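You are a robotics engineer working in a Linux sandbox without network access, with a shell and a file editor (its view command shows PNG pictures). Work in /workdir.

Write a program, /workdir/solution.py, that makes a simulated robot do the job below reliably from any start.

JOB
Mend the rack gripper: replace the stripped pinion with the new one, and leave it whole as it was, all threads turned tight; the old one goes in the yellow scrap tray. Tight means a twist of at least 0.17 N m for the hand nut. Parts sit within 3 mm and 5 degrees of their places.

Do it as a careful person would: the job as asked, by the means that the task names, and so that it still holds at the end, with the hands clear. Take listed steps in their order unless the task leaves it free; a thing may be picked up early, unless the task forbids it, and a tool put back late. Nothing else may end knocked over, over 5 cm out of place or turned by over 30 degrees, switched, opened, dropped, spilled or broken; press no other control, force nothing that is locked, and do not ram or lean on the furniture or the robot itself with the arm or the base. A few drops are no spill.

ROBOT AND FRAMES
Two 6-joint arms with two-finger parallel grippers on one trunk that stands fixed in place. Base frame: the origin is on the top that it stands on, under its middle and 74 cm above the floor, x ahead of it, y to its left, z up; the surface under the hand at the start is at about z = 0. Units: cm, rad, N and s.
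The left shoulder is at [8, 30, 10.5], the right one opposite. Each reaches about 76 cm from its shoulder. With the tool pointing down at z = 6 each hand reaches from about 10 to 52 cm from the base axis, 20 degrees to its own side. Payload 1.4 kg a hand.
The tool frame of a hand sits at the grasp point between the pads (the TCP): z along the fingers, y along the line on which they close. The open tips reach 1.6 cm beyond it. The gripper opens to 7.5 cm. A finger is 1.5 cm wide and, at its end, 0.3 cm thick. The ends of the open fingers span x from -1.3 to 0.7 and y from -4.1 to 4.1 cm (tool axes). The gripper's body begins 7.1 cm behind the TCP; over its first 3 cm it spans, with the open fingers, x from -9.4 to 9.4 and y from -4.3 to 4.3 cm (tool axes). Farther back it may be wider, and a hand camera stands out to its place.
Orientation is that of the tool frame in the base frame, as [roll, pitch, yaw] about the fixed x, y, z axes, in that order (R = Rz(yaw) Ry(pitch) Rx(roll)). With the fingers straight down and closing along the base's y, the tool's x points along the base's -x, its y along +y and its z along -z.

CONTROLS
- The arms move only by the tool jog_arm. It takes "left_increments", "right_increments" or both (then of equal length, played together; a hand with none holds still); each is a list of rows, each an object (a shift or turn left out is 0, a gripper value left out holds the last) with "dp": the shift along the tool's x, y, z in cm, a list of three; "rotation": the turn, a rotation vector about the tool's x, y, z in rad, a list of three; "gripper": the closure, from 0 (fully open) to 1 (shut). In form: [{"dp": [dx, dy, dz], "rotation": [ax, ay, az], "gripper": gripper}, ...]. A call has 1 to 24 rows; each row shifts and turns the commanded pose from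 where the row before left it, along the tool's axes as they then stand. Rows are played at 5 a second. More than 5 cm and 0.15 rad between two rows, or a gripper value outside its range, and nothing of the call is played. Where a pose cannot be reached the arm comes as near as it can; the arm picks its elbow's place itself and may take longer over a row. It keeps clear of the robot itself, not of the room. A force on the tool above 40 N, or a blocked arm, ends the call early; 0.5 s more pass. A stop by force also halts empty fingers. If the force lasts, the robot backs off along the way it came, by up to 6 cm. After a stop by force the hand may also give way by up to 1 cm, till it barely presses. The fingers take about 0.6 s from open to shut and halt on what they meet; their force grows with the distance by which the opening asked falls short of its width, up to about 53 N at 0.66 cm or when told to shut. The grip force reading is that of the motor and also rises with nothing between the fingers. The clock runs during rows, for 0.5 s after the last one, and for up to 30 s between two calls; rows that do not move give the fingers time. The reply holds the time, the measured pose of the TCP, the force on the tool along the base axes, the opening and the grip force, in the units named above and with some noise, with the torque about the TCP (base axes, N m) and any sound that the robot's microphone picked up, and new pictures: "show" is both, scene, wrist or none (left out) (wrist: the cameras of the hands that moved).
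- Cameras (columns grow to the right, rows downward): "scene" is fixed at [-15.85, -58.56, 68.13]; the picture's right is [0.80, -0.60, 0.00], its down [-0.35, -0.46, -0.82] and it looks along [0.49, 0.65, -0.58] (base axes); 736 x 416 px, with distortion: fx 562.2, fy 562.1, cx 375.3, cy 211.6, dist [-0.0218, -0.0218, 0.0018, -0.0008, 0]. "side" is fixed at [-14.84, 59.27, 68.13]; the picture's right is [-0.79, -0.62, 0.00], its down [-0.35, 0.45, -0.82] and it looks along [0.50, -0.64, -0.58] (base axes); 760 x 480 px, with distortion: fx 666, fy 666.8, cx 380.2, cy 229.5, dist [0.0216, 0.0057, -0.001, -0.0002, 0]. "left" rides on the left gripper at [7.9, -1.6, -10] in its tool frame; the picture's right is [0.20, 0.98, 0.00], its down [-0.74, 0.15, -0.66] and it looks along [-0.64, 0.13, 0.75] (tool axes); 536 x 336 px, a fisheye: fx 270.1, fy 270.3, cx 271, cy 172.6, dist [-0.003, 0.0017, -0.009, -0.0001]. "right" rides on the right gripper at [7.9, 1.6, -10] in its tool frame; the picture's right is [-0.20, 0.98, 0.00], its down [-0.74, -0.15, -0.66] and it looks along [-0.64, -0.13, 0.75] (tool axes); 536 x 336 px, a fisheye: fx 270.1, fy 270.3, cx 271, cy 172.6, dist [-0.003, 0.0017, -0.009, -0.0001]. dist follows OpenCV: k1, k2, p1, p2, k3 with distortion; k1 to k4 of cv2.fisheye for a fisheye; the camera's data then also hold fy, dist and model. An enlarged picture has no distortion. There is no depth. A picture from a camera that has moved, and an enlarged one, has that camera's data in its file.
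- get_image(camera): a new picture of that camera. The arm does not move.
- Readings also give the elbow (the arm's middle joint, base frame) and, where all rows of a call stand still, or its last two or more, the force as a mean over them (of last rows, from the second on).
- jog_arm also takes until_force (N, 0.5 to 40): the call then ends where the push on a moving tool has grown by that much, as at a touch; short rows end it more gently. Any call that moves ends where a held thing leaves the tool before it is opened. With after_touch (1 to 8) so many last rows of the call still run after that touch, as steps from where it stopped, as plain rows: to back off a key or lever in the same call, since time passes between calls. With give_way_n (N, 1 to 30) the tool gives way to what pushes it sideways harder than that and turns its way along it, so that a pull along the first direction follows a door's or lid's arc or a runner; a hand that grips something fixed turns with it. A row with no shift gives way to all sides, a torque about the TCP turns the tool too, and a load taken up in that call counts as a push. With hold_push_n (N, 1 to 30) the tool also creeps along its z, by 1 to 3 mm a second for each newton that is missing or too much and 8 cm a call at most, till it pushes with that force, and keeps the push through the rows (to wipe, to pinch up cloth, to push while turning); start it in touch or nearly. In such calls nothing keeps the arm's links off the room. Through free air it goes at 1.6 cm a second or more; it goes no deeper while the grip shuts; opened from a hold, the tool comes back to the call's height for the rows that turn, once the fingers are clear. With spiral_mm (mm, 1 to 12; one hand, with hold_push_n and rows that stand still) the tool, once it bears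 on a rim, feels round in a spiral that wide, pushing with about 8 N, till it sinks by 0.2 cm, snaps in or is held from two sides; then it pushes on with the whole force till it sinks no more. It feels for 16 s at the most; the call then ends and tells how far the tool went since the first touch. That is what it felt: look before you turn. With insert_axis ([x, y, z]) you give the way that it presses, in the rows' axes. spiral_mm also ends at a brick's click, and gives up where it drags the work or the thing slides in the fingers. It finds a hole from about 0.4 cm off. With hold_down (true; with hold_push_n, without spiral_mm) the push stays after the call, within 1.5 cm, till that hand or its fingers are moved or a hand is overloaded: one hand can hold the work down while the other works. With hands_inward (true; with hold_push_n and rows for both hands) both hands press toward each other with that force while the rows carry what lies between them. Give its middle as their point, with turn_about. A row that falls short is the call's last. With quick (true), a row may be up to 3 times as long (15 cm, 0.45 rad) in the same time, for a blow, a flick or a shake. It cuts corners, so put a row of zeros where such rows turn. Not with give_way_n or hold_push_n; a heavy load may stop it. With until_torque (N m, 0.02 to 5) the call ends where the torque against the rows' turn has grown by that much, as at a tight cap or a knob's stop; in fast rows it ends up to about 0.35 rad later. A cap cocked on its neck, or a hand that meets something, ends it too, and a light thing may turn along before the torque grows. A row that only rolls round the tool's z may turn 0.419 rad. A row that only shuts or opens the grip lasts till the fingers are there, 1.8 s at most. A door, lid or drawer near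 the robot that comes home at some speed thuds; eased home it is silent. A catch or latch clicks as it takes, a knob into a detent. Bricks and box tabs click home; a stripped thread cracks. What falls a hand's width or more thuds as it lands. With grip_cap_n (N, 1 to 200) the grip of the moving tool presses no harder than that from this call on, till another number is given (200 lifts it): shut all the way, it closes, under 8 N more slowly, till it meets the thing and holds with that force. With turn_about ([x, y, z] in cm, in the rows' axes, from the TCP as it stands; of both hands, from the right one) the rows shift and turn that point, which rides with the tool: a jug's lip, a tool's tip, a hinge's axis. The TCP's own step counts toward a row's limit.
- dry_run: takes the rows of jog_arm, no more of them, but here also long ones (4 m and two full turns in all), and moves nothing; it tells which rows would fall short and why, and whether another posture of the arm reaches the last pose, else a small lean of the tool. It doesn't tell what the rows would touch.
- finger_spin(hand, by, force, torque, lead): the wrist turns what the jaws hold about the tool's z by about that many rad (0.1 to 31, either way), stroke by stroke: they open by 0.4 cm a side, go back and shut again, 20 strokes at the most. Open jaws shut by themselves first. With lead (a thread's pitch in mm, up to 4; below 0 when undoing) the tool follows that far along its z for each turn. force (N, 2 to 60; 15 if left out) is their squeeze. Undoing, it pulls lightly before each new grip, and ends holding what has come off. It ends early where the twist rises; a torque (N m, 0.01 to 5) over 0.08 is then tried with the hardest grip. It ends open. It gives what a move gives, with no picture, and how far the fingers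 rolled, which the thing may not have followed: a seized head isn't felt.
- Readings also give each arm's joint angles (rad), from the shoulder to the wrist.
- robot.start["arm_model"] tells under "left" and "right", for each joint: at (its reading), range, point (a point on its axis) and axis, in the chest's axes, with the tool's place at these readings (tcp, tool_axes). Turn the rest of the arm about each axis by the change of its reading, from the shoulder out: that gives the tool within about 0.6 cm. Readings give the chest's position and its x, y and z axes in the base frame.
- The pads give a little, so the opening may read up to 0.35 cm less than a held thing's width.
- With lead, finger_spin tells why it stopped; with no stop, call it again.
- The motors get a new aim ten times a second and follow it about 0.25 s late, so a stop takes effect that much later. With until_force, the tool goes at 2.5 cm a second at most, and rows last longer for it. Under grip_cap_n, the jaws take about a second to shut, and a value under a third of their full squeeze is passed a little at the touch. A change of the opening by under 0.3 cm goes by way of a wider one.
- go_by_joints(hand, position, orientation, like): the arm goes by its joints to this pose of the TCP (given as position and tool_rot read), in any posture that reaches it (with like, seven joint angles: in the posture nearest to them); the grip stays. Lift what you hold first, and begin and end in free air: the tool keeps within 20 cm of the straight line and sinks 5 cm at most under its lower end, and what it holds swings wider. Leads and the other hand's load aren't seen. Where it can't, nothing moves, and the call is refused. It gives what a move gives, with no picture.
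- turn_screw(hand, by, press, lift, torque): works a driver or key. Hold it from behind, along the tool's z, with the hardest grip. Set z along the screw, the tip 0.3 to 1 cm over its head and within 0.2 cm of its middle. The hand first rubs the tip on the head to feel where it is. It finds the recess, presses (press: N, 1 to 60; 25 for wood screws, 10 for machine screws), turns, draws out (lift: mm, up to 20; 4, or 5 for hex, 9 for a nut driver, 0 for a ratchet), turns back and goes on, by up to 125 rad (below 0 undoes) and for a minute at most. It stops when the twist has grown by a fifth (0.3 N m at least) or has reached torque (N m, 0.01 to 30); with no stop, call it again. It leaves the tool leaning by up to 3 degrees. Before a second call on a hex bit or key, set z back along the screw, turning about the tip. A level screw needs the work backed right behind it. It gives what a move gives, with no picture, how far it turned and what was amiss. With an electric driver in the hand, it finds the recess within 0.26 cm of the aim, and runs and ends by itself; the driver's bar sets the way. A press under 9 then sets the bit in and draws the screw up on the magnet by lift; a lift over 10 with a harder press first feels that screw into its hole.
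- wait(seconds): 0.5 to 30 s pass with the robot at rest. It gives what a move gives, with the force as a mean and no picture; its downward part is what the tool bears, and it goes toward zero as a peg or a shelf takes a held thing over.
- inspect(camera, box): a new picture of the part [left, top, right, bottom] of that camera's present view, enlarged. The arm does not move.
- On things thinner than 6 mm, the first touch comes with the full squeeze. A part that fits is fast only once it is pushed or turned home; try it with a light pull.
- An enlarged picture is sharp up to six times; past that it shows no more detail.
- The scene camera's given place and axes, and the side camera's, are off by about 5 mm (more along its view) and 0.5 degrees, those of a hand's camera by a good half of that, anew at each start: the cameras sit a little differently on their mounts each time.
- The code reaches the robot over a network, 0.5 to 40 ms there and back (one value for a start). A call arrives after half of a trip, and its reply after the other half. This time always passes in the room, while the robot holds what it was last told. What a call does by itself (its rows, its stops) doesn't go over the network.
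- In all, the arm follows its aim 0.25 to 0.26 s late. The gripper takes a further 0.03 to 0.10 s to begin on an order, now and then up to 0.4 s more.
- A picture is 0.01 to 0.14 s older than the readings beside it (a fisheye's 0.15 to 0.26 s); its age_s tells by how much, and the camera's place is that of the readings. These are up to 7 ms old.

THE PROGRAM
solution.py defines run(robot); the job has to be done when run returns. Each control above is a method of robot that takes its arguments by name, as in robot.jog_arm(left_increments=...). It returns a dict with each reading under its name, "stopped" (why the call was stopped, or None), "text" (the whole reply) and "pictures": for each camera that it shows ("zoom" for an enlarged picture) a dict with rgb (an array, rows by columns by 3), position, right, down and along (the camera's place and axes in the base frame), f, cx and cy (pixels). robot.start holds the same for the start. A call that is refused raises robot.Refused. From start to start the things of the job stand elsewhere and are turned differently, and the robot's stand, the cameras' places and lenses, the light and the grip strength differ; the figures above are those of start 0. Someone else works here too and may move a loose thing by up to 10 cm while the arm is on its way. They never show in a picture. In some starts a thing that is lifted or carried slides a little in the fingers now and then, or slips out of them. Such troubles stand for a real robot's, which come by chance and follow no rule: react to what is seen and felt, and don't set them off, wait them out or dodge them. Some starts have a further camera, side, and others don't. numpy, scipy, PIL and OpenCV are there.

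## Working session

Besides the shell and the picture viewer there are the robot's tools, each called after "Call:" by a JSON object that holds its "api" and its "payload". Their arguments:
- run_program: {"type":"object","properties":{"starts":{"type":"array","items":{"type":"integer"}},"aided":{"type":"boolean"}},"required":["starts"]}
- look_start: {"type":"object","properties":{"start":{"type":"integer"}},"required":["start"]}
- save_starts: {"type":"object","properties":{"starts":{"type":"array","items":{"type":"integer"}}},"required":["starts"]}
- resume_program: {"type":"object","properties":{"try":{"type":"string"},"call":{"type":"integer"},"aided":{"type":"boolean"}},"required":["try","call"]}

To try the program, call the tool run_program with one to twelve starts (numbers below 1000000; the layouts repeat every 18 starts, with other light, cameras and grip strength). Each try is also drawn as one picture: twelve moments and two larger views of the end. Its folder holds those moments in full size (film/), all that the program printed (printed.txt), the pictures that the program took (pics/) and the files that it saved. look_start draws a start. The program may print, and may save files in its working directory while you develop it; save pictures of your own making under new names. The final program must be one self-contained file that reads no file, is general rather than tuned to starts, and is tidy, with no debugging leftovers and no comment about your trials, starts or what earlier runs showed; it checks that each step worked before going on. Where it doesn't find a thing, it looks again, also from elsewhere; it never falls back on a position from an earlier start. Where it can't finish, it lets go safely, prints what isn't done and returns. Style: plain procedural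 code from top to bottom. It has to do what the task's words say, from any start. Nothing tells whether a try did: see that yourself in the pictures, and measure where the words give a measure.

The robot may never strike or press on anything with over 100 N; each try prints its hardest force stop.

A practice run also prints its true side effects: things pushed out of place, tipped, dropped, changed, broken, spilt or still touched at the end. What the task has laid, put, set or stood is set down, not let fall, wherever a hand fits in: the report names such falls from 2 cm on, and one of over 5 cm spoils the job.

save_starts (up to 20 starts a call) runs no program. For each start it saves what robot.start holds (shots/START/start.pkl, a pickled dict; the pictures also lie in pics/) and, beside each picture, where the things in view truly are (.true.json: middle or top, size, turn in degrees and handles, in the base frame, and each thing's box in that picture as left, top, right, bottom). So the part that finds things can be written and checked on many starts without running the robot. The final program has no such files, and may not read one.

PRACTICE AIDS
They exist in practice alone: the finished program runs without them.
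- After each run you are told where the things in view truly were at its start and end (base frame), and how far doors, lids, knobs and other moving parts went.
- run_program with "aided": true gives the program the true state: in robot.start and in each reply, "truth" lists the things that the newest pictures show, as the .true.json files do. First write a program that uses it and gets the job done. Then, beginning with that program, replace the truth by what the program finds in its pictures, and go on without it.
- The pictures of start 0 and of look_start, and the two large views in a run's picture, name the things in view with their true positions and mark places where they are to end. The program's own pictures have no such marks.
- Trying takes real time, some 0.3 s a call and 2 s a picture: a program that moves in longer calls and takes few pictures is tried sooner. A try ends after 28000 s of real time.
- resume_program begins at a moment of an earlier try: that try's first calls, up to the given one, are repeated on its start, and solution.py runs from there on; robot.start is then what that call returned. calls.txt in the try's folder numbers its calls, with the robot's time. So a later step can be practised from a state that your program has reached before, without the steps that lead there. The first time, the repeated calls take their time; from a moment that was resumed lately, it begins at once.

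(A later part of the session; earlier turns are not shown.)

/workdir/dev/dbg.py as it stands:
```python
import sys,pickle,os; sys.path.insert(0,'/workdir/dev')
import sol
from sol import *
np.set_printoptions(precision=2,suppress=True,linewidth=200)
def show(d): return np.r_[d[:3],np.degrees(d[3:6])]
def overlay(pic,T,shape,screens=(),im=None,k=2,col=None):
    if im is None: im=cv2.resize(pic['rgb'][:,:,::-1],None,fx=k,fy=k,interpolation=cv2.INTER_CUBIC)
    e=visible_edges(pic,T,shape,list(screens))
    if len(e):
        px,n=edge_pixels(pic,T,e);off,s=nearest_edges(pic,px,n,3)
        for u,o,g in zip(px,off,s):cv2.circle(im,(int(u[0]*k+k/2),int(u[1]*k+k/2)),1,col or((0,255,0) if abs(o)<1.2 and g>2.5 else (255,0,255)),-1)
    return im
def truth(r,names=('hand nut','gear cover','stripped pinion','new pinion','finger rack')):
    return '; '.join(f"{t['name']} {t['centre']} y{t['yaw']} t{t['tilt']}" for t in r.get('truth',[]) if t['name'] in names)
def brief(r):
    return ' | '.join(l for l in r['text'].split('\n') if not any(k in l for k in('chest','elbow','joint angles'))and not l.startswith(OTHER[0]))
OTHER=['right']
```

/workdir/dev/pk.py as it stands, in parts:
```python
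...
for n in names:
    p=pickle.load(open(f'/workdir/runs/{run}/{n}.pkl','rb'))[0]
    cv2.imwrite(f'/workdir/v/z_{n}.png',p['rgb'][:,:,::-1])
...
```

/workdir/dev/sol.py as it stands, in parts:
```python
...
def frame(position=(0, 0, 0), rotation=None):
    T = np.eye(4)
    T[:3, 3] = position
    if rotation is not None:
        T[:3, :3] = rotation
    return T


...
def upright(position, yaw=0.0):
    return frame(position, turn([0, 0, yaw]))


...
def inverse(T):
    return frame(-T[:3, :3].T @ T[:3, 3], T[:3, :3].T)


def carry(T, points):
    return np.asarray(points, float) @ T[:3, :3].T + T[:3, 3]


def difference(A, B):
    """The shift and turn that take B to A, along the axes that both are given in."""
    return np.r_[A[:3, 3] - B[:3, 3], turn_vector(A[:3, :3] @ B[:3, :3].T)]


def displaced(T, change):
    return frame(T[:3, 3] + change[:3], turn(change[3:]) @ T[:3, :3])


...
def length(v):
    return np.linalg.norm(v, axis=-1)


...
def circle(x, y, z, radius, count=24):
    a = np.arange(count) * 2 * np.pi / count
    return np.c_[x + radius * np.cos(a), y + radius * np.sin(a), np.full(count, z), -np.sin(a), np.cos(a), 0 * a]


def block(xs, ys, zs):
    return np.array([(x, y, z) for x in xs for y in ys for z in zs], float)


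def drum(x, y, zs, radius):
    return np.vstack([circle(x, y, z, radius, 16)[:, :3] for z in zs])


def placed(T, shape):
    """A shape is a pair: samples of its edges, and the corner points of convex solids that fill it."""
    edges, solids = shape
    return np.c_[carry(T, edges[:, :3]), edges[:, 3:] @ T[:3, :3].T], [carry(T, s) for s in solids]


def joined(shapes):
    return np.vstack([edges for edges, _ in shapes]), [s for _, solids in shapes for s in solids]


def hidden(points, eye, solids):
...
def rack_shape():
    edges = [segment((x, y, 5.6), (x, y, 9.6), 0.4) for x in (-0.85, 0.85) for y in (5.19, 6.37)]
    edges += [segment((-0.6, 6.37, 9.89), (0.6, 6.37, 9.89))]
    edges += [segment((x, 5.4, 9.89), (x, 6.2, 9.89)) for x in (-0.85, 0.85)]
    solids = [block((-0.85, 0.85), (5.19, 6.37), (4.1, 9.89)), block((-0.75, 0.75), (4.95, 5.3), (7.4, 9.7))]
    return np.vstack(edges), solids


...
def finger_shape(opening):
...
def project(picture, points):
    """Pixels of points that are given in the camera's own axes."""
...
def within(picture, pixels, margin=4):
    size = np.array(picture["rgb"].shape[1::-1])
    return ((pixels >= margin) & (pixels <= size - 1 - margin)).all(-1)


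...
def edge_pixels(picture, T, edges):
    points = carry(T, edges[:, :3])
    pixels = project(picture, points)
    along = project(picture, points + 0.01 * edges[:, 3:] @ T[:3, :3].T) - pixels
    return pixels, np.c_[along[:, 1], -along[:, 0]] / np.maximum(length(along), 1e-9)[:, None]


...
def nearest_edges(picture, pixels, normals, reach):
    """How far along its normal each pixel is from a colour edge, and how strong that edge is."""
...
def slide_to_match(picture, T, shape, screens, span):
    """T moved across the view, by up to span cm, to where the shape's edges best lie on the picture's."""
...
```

View /workdir/v/a.png

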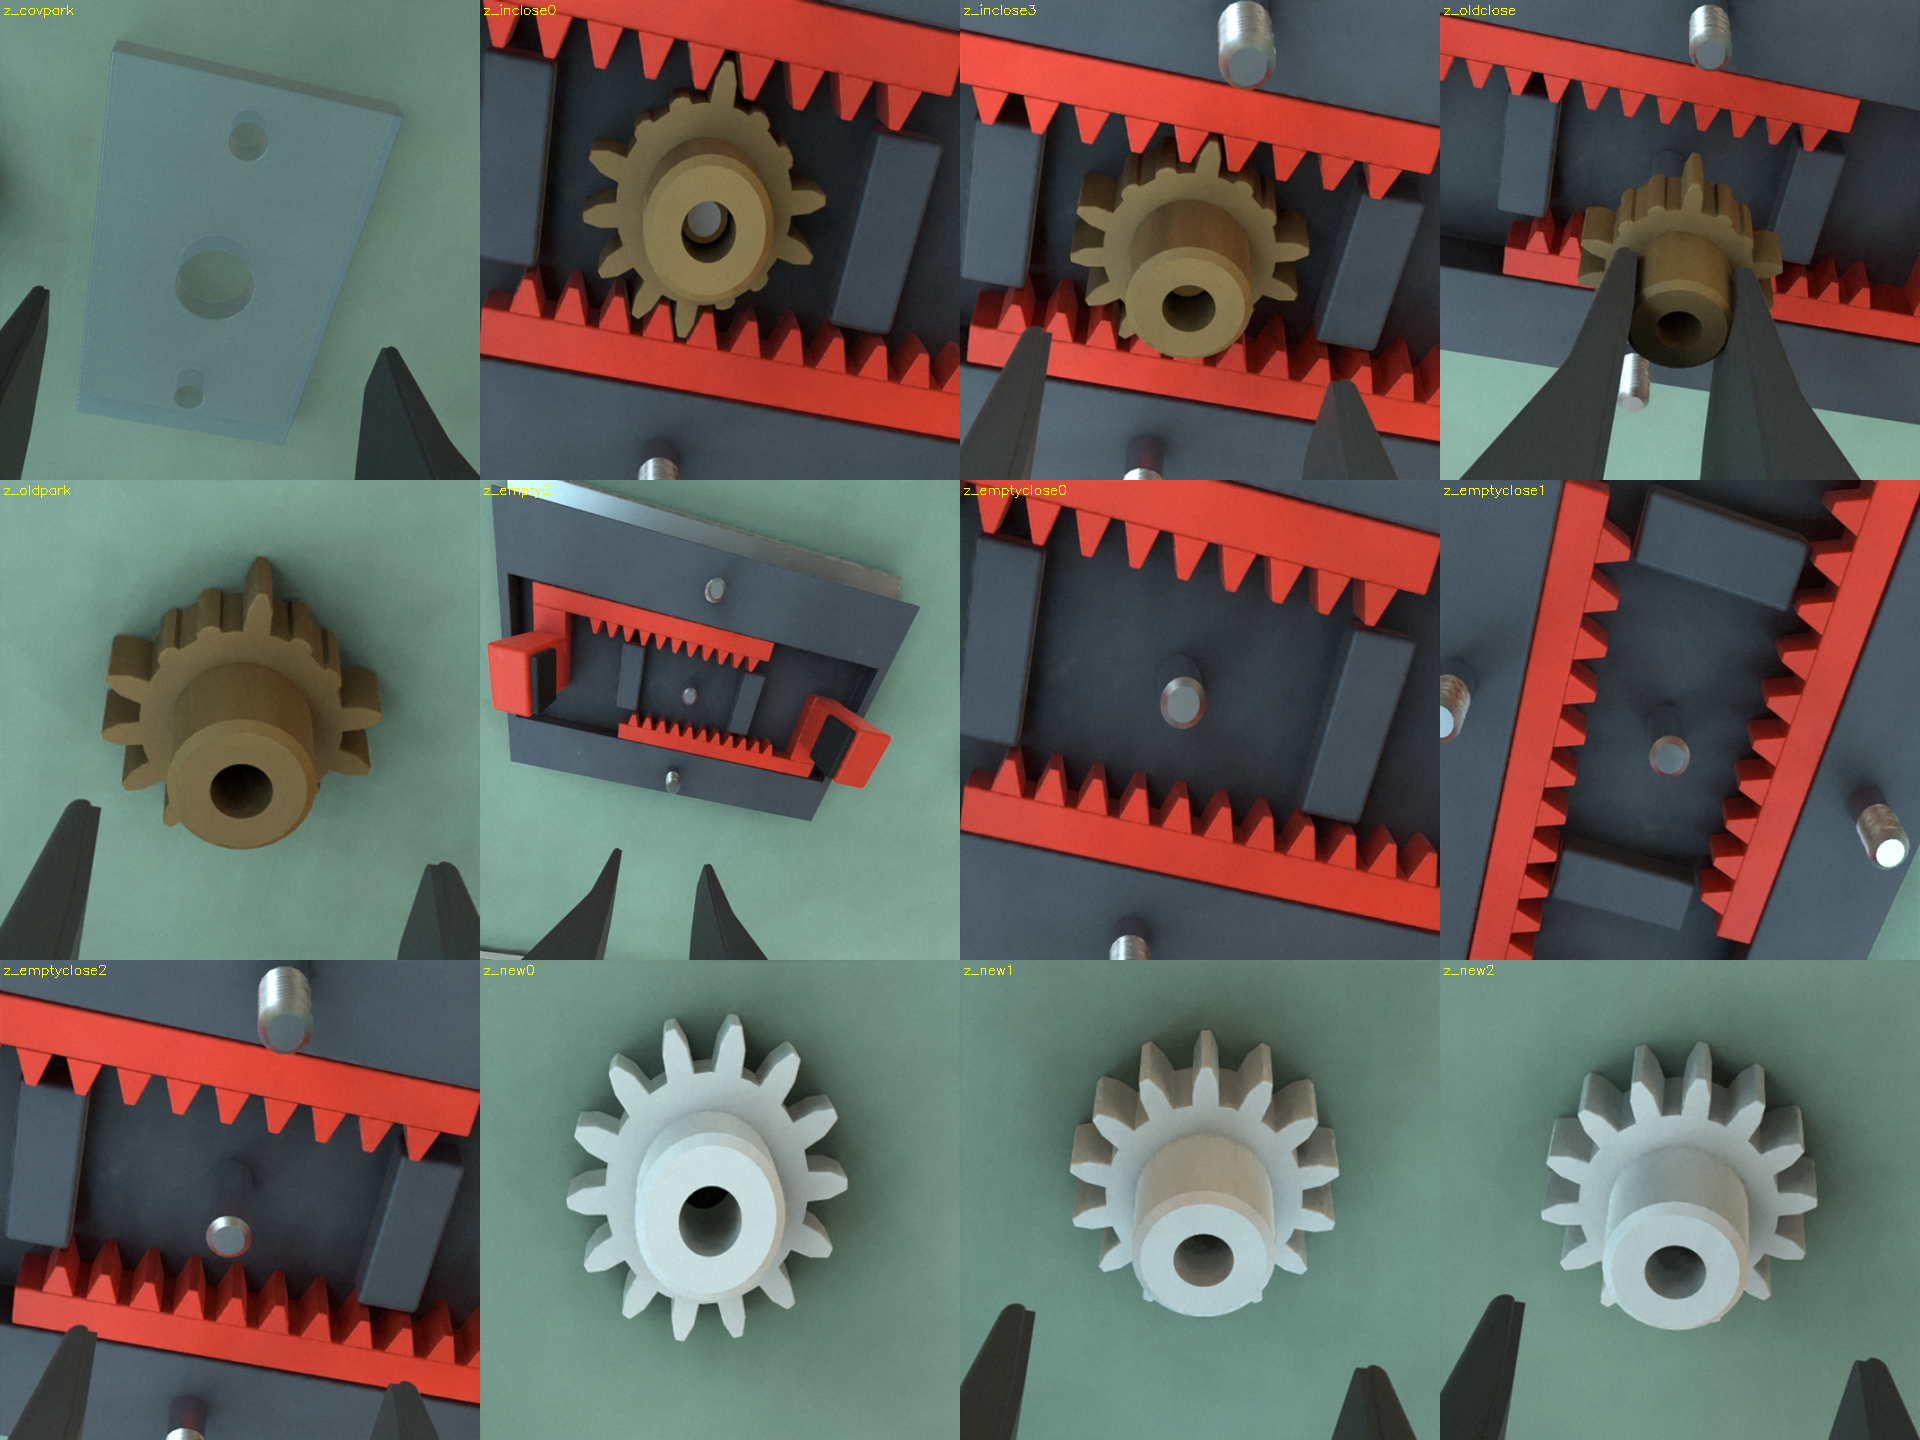

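```bash
cd /workdir && cat dev/fitdims.py | head -70; cat > dev/rect.py <<'E'
from dbg import *
def rect(pic,T,z,xr,yr,ppc=120,grid=0.5):
    xs=np.arange(xr[0],xr[1],1/ppc);ys=np.arange(yr[1],yr[0],-1/ppc)
    X,Y=np.meshgrid(xs,ys);P=np.c_[X.ravel(),Y.ravel(),np.full(X.size,z)]
    px=project(pic,carry(T,P)).reshape(*X.shape,2).astype(np.float32)
    im=cv2.remap(pic['rgb'][:,:,::-1],px,None,cv2.INTER_CUBIC);im=(255*(im/255)**.7).astype(np.uint8)
    for g in np.arange(-10,10,grid):
        u=int(round((g-xr[0])*ppc));v=int(round((yr[1]-g)*ppc))
        if 0<=u<im.shape[1]: im[::4,u]=(0,255,255);cv2.putText(im,'%.1f'%g,(u+2,12),0,.35,(255,255,255))
        if 0<=v<im.shape[0]: im[v,::4]=(0,255,255);cv2.putText(im,'%.1f'%g,(2,v-2),0,.35,(255,255,255))
    return im
E
cd dev; python3 - <<'E'
from rect import *
ims=[]
for n,z in (('emptyclose0',5.1),('emptyclose1',5.1),('inclose0',5.1)):
    pic,T,m,o=pickle.load(open(f'../runs/012_start13/{n}.pkl','rb'))
    ims.append(rect(pic,T,z,(-2.6,2.6),(-3.4,3.4),125))
cv2.imwrite('../v/a.png',np.hstack(ims))
E
```

```text
import sys; sys.path.insert(0,'/workdir/dev')
from core import *
from scipy.optimize import least_squares
log,st=pickle.load(open('runs/004_start13/log.pkl','rb'))
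H=np.array([29,5,0.])
D0=dict(hx=4.35,hy=7.55,px=2.37,py=7.15,hz=3.6,bz=.7,rn=1.25,nz=7.3,fx=.9,fy0=5.2,fy1=6.4,fz=9.9,cx=4.4,cy=2.8,cz=6.,hub=.72,hubz=6.5,bx=5.5,by=8.5)
def line(a,b,n):
    a=np.array(a,float);b=np.array(b,float);t=(np.arange(n)+.5)/n*.9+.05
    return a+t[:,None]*(b-a),np.tile((b-a)/np.linalg.norm(b-a),(n,1))
def rect(x,y,z,k=3):
    return [line([-x,s*y,z],[x,s*y,z],int(k*8)) for s in(-1,1)]+[line([s*x,-y,z],[s*x,y,z],int(k*14)) for s in(-1,1)]
def circ(c,r,z,n=32):
    P=ringpts(c,r,z,n);d=P-[c[0],c[1],z]
    return P,np.c_[-d[:,1],d[:,0],d[:,2]]/r
def model(d):
    L=[]
    def add(n,ls):
        for l in ls:L.append((n,)+l)
    add('top',rect(d['hx'],d['hy'],5.2));add('bot',rect(d['hx'],d['hy'],d['hz']));add('pocket',rect(d['px'],d['py'],5.2))
    add('base',rect(d['bx'],d['by'],d['bz']));add('cover',rect(d['cx'],d['cy'],d['cz'],1.5))
    add('nut',[circ((s*3.3,0),d['rn'],d['nz']) for s in(-1,1)]);add('hub',[circ((0,0),d['hub'],d['hubz'],16)])
    for s in(-1,1):
        add('fing',[line([x*d['fx'],s*y,5.6],[x*d['fx'],s*y,9.6],10) for x in(-1,1) for y in(d['fy0'],d['fy1'])])
        add('fingt',[line([-.6,s*y,d['fz']],[.6,s*y,d['fz']],5) for y in(d['fy1'],)]+[line([x*d['fx'],s*5.4,d['fz']],[x*d['fx'],s*6.2,d['fz']],4) for x in(-1,1)])
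    return np.concatenate([[l[0]]*len(l[1]) for l in L]),np.vstack([l[1] for l in L]),np.vstack([l[2] for l in L])
def solids(d):
    S=[hull(boxpts(-d['hx'],d['hx'],-d['hy'],d['hy'],d['hz'],5.2)),hull(boxpts(-d['cx'],d['cx'],-d['cy'],d['cy'],5.1,6))]
    for s in(-1,1):
        S+=[hull(boxpts(-d['fx'],d['fx'],s*d['fy0'],s*d['fy1'],4.1,d['fz'])),hull(boxpts(-.75,.75,s*4.95,s*5.3,7.4,9.7)),hull(np.r_[ringpts((s*3.3,0),1.25,6),ringpts((s*3.3,0),1.25,7.3)])]
    return S
def fingers(op):
    return [np.array([[x,s*(op/2+y),z] for x,y,z in [(.9,-.2,1.9),(-1.5,-.2,1.9),(.9,.6,1.9),(-1.5,.6,1.9),(1.2,-.2,-7),(-8,-.2,-7),(1.2,2.4,-7),(-8,2.4,-7)]]) for s in(-1,1)]
def blobs(rgb):
    f=rgb.astype(float)+8
    m=((f[...,2]>1.6*f[...,0])&(f[...,2]>1.35*f[...,1])).astype('u1')
    n,l,s,c=cv2.connectedComponentsWithStats(m)
    i=np.argsort(-s[1:,4])[:2]+1
    return c[i]
views=[]
for e in log:
    if e['kind'].startswith('fing'):continue
    p=e['pic'];C=cam_frame(p);T=inv(C)@frame(H)
    b=blobs(p['rgb']);N=np.array([[-3.3,0,6.9],[3.3,0,6.9]])
    uv=project(p,apply(T,N))
    if len(b)<2:continue
    if (b[1]-b[0])@(uv[1]-uv[0])<0:b=b[::-1]
    piv=apply(T,[0,0,6.9])
    def mk(x): return frame(x[:3]+piv,rot(x[3:]))@frame(-piv)@T
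    x=least_squares(lambda x:np.r_[(project(p,apply(mk(x),N))-b).ravel(),x[:3]/1.,x[3:]/.04],np.zeros(6)).x
    views.append(dict(e=e,T=mk(x),img=np.sqrt(p['rgb'].astype('f4')/255)*255))
d=dict(D0);keys=list(d)
def match(v,d,half):
    nm,P,Tn=model(d);p=v['e']['pic'];T=v['T'];S=solids(d)
    if 'r' in v['e']:
        h=v['e']['kind'];TC=inv(cam_frame(p))@tool_frame(v['e']['r'],h)
        S+=[hull(apply(inv(T)@TC,f)) for f in fingers(7.5)]
    X=apply(T,P);uv=project(p,X);t=project(p,X+.01*Tn@T[:3,:3].T)-uv;t/=np.linalg.norm(t,axis=1)[:,None];n=np.c_[t[:,1],-t[:,0]]
    Hh,W=p['rgb'].shape[:2]
    ok=~hidden(P,inv(T)[:3,3],S)&(uv>4).all(1)&(uv<[W-5,Hh-5]).all(1)
    off,g=find_edges(v['img'],uv,n,half);ok&=g>2.
    v.update(ok=ok,n=n[ok],tgt=(uv+n*off[:,None])[ok],w=np.minimum(g[ok]/8,1),nm=nm[ok])
def res(v,P,T): return ((project(v['e']['pic'],apply(T,P[v['ok']]))-v['tgt'])*v['n']).sum(1)
def pose_step(v,P,c):
    for it in range(3):
        T=v['T'];r=res(v,P,T)
        J=np.array([(res(v,P,T@frame(e[:3],rot(e[3:])))-r)/1e-4 for e in np.eye(6)*1e-4]).T
        w=v['w']/(1+(r/c)**2)
        x=-np.linalg.solve(J.T@(J*w[:,None])+np.diag([1,1,1,300,300,300]),J.T@(w*r));v['T']=T@frame(x[:3],rot(x[3:]))
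    return r,J,w
for half in (16,12,8,6,5,4,4,3,3,3,3,3):
```

View /workdir/v/a.png

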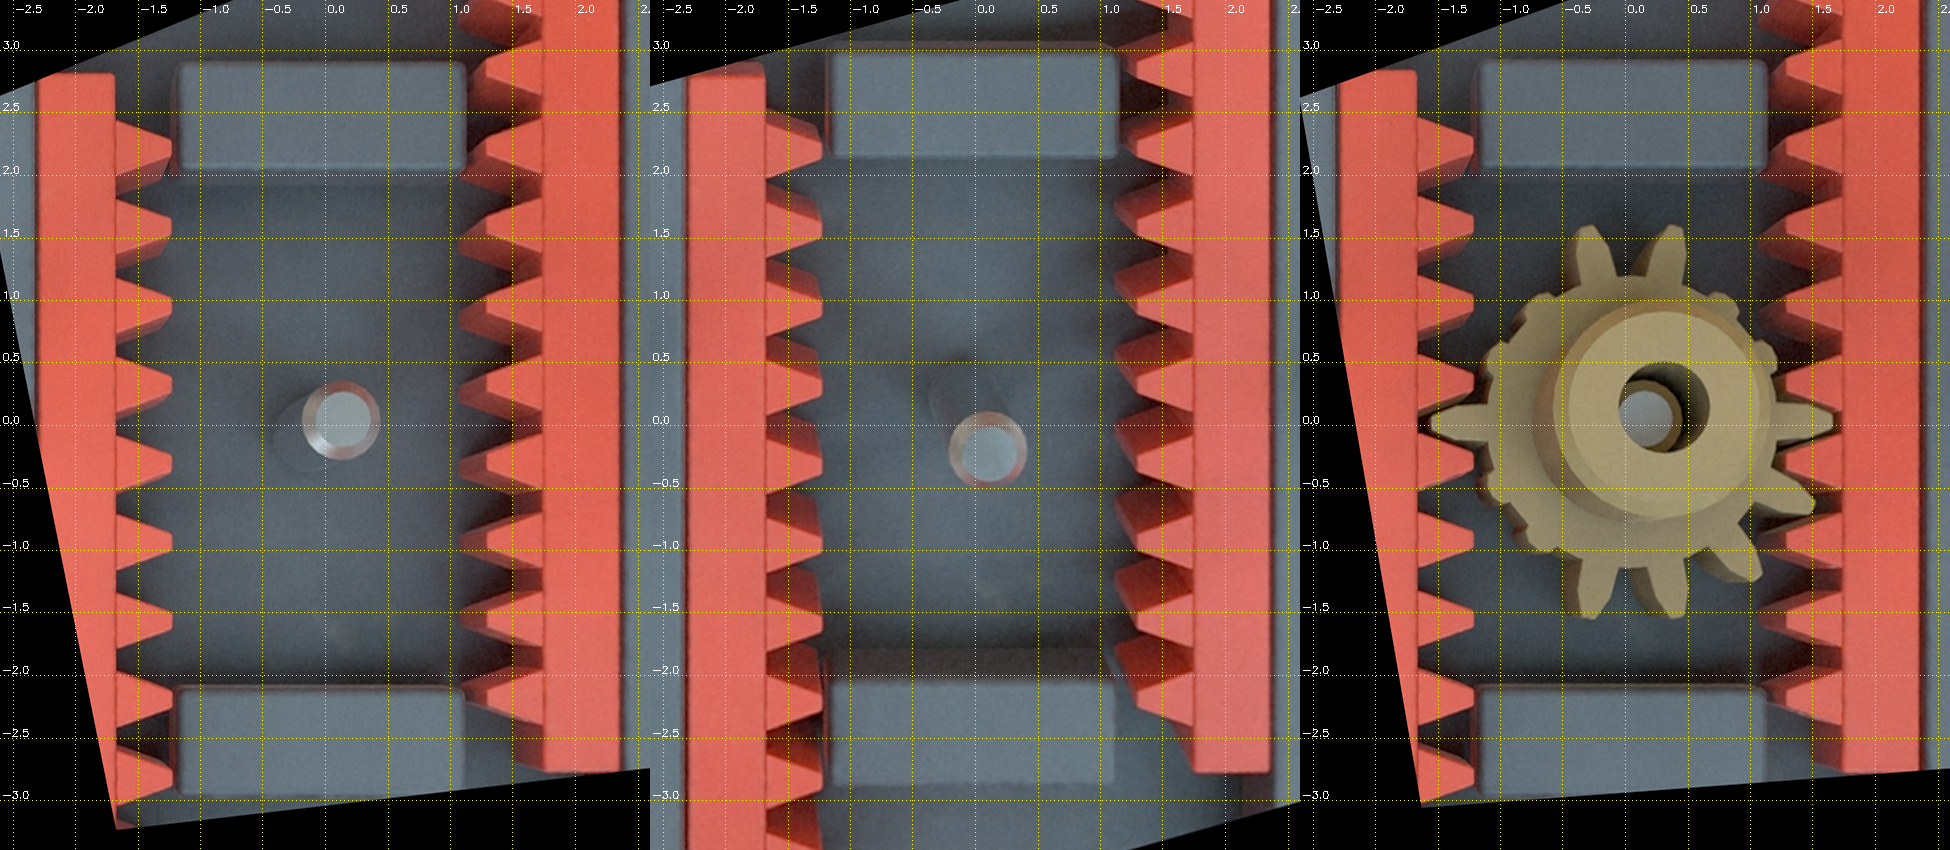

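```bash
cd /workdir/dev && cat > multifit.py <<'E'
from dbg import *
def load(run,n):
    pic,T,m,o=pickle.load(open(f'/workdir/runs/{run}/{n}.pkl','rb'))
    return dict(pic=pic,T=T,screens=placed(inverse(m),finger_shape(o))[1],n=n,mount=m)
def multifit(make,d,views,freedom,fixed=(),reaches=(10,8,6,5,4,3,3,3,3),prior=.15):
    keys=[k for k in d if k not in fixed];d0=dict(d);d=dict(d)
    for v in views:v['T0']=v['T']
    for reach in reaches:
        sh=make(d);E=sh[0];dE=[]
        for k in keys:
            e=make(dict(d,**{k:d[k]+1e-4}))[0];assert len(e)==len(E),k;dE.append(e[:,:3])
        n=len(keys)+6*len(views);A=np.zeros((n,n));b=np.zeros(n);Q=[]
        for i,v in enumerate(views):
            pic,T=v['pic'],v['T'];back=inverse(T)
            ok=~hidden(E[:,:3],back[:3,3],sh[1]+[carry(back,s) for s in v['screens']])&within(pic,project(pic,carry(T,E[:,:3])))
            px,nr=edge_pixels(pic,T,E[ok]);off,s=nearest_edges(pic,px,nr,reach);found=px+off[:,None]*nr
            f=lambda P,T:((project(pic,carry(T,P[ok]))-found)*nr).sum(1)
            r=f(E[:,:3],T);J=np.zeros((len(r),n))
            for j,e in enumerate(dE):J[:,j]=(f(e,T)-r)/1e-4
            o=len(keys)+6*i
            for j,st in enumerate(1e-4*np.eye(6)):J[:,o+j]=(f(E[:,:3],T@displaced(np.eye(4),st))-r)/1e-4
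            w=np.clip((s-1.5)/6,0,1)/(1+(4*r/reach)**2)
            A+=J.T@(J*w[:,None]);b-=J.T@(w*r)
            fm=.5/np.square(freedom);A[o:o+6,o:o+6]+=np.diag(fm);b[o:o+6]-=fm*difference(inverse(v['T0'])@T,np.eye(4))
            Q.append(np.mean((abs(r)<1)&(s>2.5)))
        for j,k in enumerate(keys):A[j,j]+=.5/prior**2;b[j]-=.5/prior**2*(d[k]-d0[k])
        x=np.linalg.solve(A,b)
        for j,k in enumerate(keys):d[k]+=x[j]
        for i,v in enumerate(views):v['T']=v['T']@displaced(np.eye(4),x[len(keys)+6*i:][:6])
    sd=np.sqrt(np.diag(np.linalg.inv(A)))
    print({k:(round(d[k],3),round(sd[j],3)) for j,k in enumerate(keys)});print(np.array(Q))
    for v in views:print(v['n'],show(difference(inverse(v['T0'])@v['T'],np.eye(4))))
    return d
def sheet(views,sh,cols=4,w=480):
    ims=[cv2.resize(overlay(v['pic'],v['T'],sh,v['screens']),(w,w),interpolation=cv2.INTER_AREA) for v in views]
    while len(ims)%cols:ims.append(ims[0]*0)
    cv2.imwrite('/workdir/v/a.png',np.vstack([np.hstack(ims[i:i+cols]) for i in range(0,len(ims),cols)]))
def seg(a,b,n):
    a,b=np.array(a,float),np.array(b,float);s=(np.arange(n)+.5)/n
    return np.c_[a+s[:,None]*(b-a),np.tile((b-a)/length(b-a),(n,1))]
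def rec(x,y,z,n,m):
    return np.vstack([seg((-x,s*y,z),(x,s*y,z),n) for s in(-1,1)]+[seg((s*x,-y,z),(s*x,y,z),m) for s in(-1,1)])
E
python3 - <<'E'
from multifit import *
def make(d):
    e=[rec(d['hx'],d['hy'],5.2,28,48),rec(d['hx'],d['hy'],d['hz'],16,28),rec(d['px'],d['py'],5.2,14,44),rec(d['bx'],d['by'],d['bz'],20,30)]
    S=[block((-d['hx'],-d['px']),(-d['hy'],d['hy']),(d['hz'],5.2)),block((d['hx'],d['px']),(-d['hy'],d['hy']),(d['hz'],5.2)),block((-d['hx'],d['hx']),(-d['hy'],d['hy']),(d['hz'],4.1))]
    S+=[block((-d['hx'],d['hx']),(s*d['py'],s*d['hy']),(d['hz'],5.2)) for s in(-1,1)]
    e+=[circle(s*3.3,0,d['sz'],d['sr'],10) for s in(-1,1)]+[circle(0,0,d['pz'],d['pr'],10)]
    r=[seg((x*d['fx'],y,5.6),(x*d['fx'],y,9.6),10) for x in(-1,1) for y in(d['f0'],d['f1'])]+[seg((-.6,d['f1'],d['fz']),(.6,d['f1'],d['fz']),4)]+[seg((x*d['fx'],5.4,d['fz']),(x*d['fx'],6.2,d['fz']),3) for x in(-1,1)]
    for k in range(-4,6):
        y=(k+.5)*.2*np.pi
        r+=[seg((d['tip'],y+s*d['tw'],d['rz']),(d['root'],y+s*d['rw'],d['rz']),3) for s in(-1,1)]+[seg((d['tip'],y-.05,d['rz']),(d['tip'],y+.05,d['rz']),1)]
    r+=[seg((1.75,d['end'],d['rz']),(2.25,d['end'],d['rz']),3)]
    rk=(np.vstack(r),rack_shape()[1])
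    return joined([(np.vstack(e),S),rk,placed(upright([0,0,0],np.pi),rk)])
d=dict(hx=4.39,hy=7.59,hz=3.68,px=2.33,py=7.2,bx=5.52,by=8.5,bz=.8,sz=7.2,sr=.21,pz=5.65,pr=.21,fx=.85,f0=5.19,f1=6.37,fz=9.89,tip=1.25,root=1.69,tw=.06,rw=.22,rz=5.1,end=-2.8)
V=[load('012_start13',n) for n in 'empty0 empty1 empty2 in0 in1 in2 in3 emptyclose0 emptyclose1 emptyclose2'.split()]
d=multifit(make,d,V,[1,1,1,.06,.06,.06],reaches=(5,4,4,3,3,3,3))
sheet(V[:3]+V[7:],make(d),3,620)
E
```

```text
{'hx': (np.float64(4.396), np.float64(0.003)), 'hy': (np.float64(7.613), np.float64(0.006)), 'hz': (np.float64(3.644), np.float64(0.02)), 'px': (np.float64(2.313), np.float64(0.002)), 'py': (np.float64(7.238), np.float64(0.007)), 'bx': (np.float64(5.517), np.float64(0.006)), 'by': (np.float64(8.6), np.float64(0.02)), 'bz': (np.float64(0.59), np.float64(0.032)), 'sz': (np.float64(7.265), np.float64(0.011)), 'sr': (np.float64(0.203), np.float64(0.002)), 'pz': (np.float64(5.669), np.float64(0.015)), 'pr': (np.float64(0.24), np.float64(0.004)), 'fx': (np.float64(0.867), np.float64(0.003)), 'f0': (np.float64(5.163), np.float64(0.005)), 'f1': (np.float64(6.381), np.float64(0.006)), 'fz': (np.float64(9.912), np.float64(0.011)), 'tip': (np.float64(1.253), np.float64(0.002)), 'root': (np.float64(1.689), np.float64(0.2)), 'tw': (np.float64(0.067), np.float64(0.001)), 'rw': (np.float64(0.223), np.float64(0.072)), 'rz': (np.float64(5.195), np.float64(0.005)), 'end': (np.float64(-2.797), np.float64(0.003))}
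[0.85 0.9  0.88 0.85 0.89 0.85 0.87 0.94 0.91 0.94]
empty0 [-0.02  0.01 -0.03 -0.    0.37  0.03]
empty1 [-0.03  0.04  0.    0.18  0.43 -0.01]
empty2 [ 0.04  0.01 -0.05  0.09 -0.22  0.03]
in0 [-0.03  0.   -0.03 -0.06  0.49  0.04]
in1 [-0.02  0.04 -0.01 -0.08  0.34 -0.09]
in2 [ 0.04  0.01 -0.05  0.08 -0.18  0.01]
in3 [ 0.03  0.01 -0.05  0.02 -0.14 -0.  ]
emptyclose0 [ 0.03  0.06 -0.06  0.5  -0.03  0.24]
emptyclose1 [-0.07  0.12  0.03  0.99  0.94  0.18]
emptyclose2 [ 0.08  0.06 -0.06  0.49 -0.68  0.31]
```

View /workdir/v/a.png

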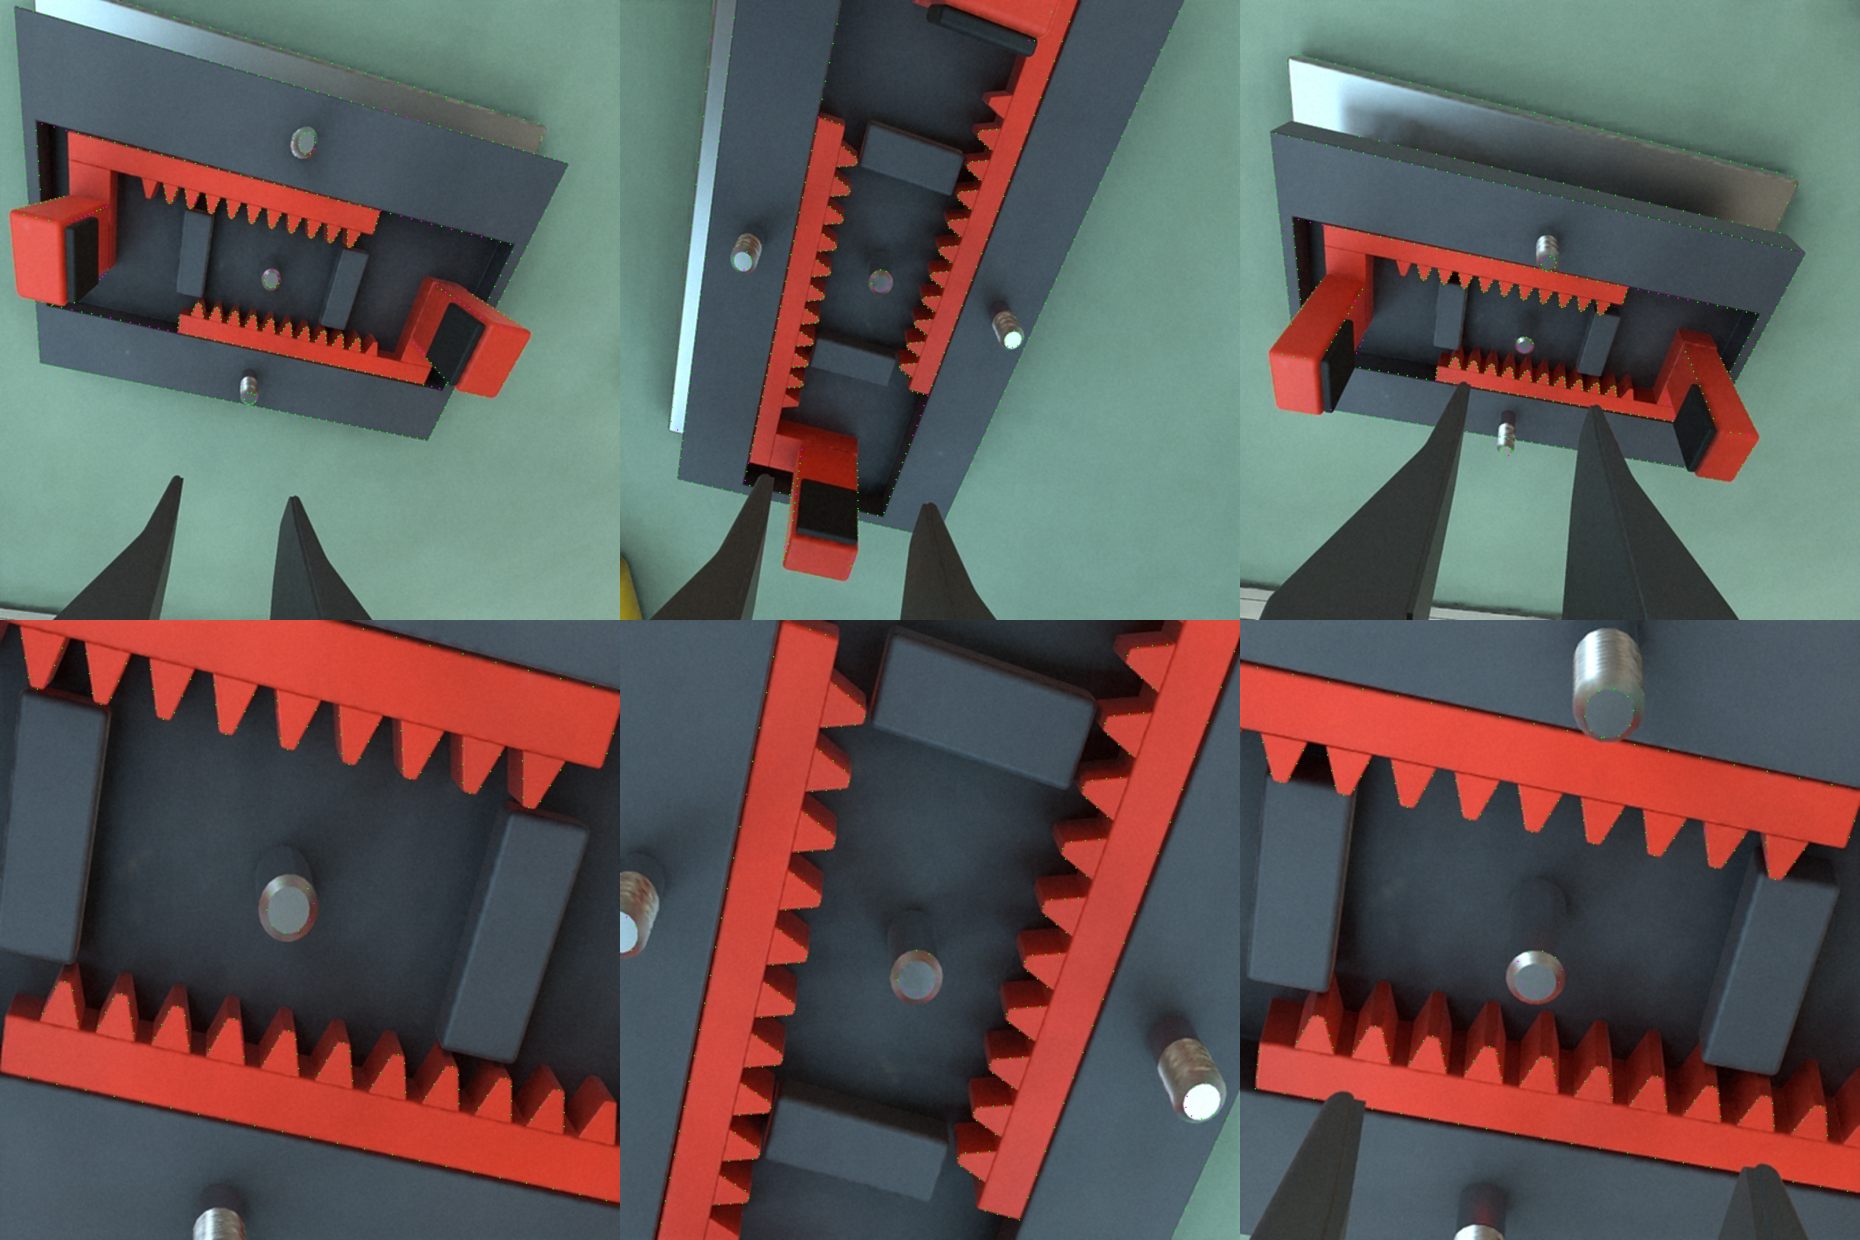

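```bash
cd /workdir/dev && python3 - <<'E'
from multifit import *
def make(d):
    e=[circle(0,0,d['top'],d['cap'],30),circle(0,0,d['top'],d['bore'],16),circle(0,0,d['top']-d['ch'],d['hub'],30)]
    S=[drum(0,0,(0,d['gz']),1.12),drum(0,0,(0,d['top']-d['ch']),d['hub'])]
    S[1]=np.r_[S[1],drum(0,0,[d['top']],d['cap'])]
    t=[]
    for s in(-1,1):
        t+=[seg((1.2,s*d['w0'],d['gz']),(1.4,s*d['w1'],d['gz']),2),seg((1.4,s*d['w1'],d['gz']),(1.58,s*d['w2'],d['gz']),2)]
    t+=[seg((d['tip'],-.03,d['gz']),(d['tip'],.03,d['gz']),1)]
    t=(np.vstack(t),[])
    return joined([(np.vstack(e),S)]+[placed(upright([0,0,0],k*2*np.pi/14),t) for k in range(14)])
d=dict(top=2.4,cap=.7,bore=.35,ch=.1,hub=.8,gz=1.,w0=.12,w1=.115,w2=.045,tip=1.6)
V=[load('012_start13',n) for n in 'new0 new1 new2'.split()]
for v in V:
    T=v['T']@upright([0,0,0],np.radians(79));v['T']=slide_to_match(v['pic'],T,make(d),v['screens'],1)
d=multifit(make,d,V,[.5,.5,.5,.02,.02,.1],fixed=['top'],reaches=(8,6,5,4,4,3,3,3,3))
ims=[overlay(v['pic'],v['T'],make(d),v['screens']) for v in V]
print('nut')
def make(d):
    return np.vstack([circle(0,0,1.3,d['r'],48),circle(0,0,1.3,d['bore'],20),circle(0,0,d['z0'],d['r0'],48)]),[drum(0,0,(d['z0'],1.3),1.19)]
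d=dict(r=1.19,bore=.33,z0=0,r0=1.2)
V=[load('009_start13',n) for n in 'nutpark-1 nutpark1 nutclose-1 nutclose1'.split()]
for v in V:
    if 'close' in v['n']: v['T']=inverse(v['mount'])@frame([0,0,1.85],np.diag([-1.,1,-1]))
    v['T']=slide_to_match(v['pic'],v['T'],make(d),v['screens'],.6)
d=multifit(make,d,V,[.5,.5,.1,.02,.02,.01],fixed=['z0'],reaches=(14,10,8,6,5,4,4,3,3,3,3))
ims+=[overlay(v['pic'],v['T'],make(d),v['screens']) for v in V[1:]]
print('cover')
def make(d):
    e=[rec(d['x'],d['y'],z,28,18) for z in(0,d['z'])]+[circle(x,0,z,d[r],n) for z in(0,d['z']) for x,r,n in((-3.3,'r',10),(0,'R',20),(3.3,'r',10))]
    return np.vstack(e),[]
d=dict(x=4.39,y=2.8,z=.8,r=.38,R=.9)
V=[load('012_start13','covpark'),load('010_start13','cov3')]
V[1]['T']=inverse(V[1]['mount'])@frame([0,0,1.7],np.diag([-1.,1,-1]))
V[0]['T']=V[0]['T']@upright([0,0,0],-.02)
for v in V:v['T']=slide_to_match(v['pic'],v['T'],make(d),v['screens'],.6)
d=multifit(make,d,V,[.5,.5,.2,.02,.02,.05],reaches=(8,6,5,4,4,3,3,3,3))
ims+=[overlay(v['pic'],v['T'],make(d),v['screens']) for v in V];ims+=[ims[0]*0]
ims=[cv2.resize(i,(620,620),interpolation=cv2.INTER_AREA) for i in ims]
cv2.imwrite('../v/a.png',np.vstack([np.hstack(ims[i:i+3]) for i in(0,3,6)]))
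E
```

```text
{'cap': (np.float64(0.698), np.float64(0.004)), 'bore': (np.float64(0.333), np.float64(0.002)), 'ch': (np.float64(0.102), np.float64(0.005)), 'hub': (np.float64(0.8), np.float64(0.005)), 'gz': (np.float64(0.994), np.float64(0.011)), 'w0': (np.float64(0.146), np.float64(0.002)), 'w1': (np.float64(0.134), np.float64(0.003)), 'w2': (np.float64(0.061), np.float64(0.005)), 'tip': (np.float64(1.597), np.float64(0.01))}
[0.9  0.93 0.92]
new0 [ 0.04 -0.02 -0.15  0.24 -0.98  0.35]
new1 [ 0.05  0.02  0.05  0.28 -1.06  0.12]
new2 [ 0.05 -0.05 -0.12  0.35 -0.96  0.29]
nut
{'r': (np.float64(1.169), np.float64(0.006)), 'bore': (np.float64(0.335), np.float64(0.002)), 'r0': (np.float64(1.191), np.float64(0.008))}
[0.82 0.78 0.77 0.76]
nutpark-1 [ 0.06  0.02 -0.08 -0.08 -0.16  0.  ]
nutpark1 [-0.01 -0.    0.02  0.04  0.2  -0.  ]
nutclose-1 [ 0.03  0.   -0.04 -0.27 -0.43  0.  ]
nutclose1 [-0.05 -0.    0.06 -0.24  0.08 -0.  ]
cover
{'x': (np.float64(4.392), np.float64(0.008)), 'y': (np.float64(2.794), np.float64(0.008)), 'z': (np.float64(0.769), np.float64(0.01)), 'r': (np.float64(0.371), np.float64(0.004)), 'R': (np.float64(0.878), np.float64(0.004))}
[0.81 0.93]
covpark [ 0.06  0.03 -0.09  0.04 -0.02  0.21]
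cov3 [-0.02 -0.    0.09  0.41 -0.49 -0.29]
```

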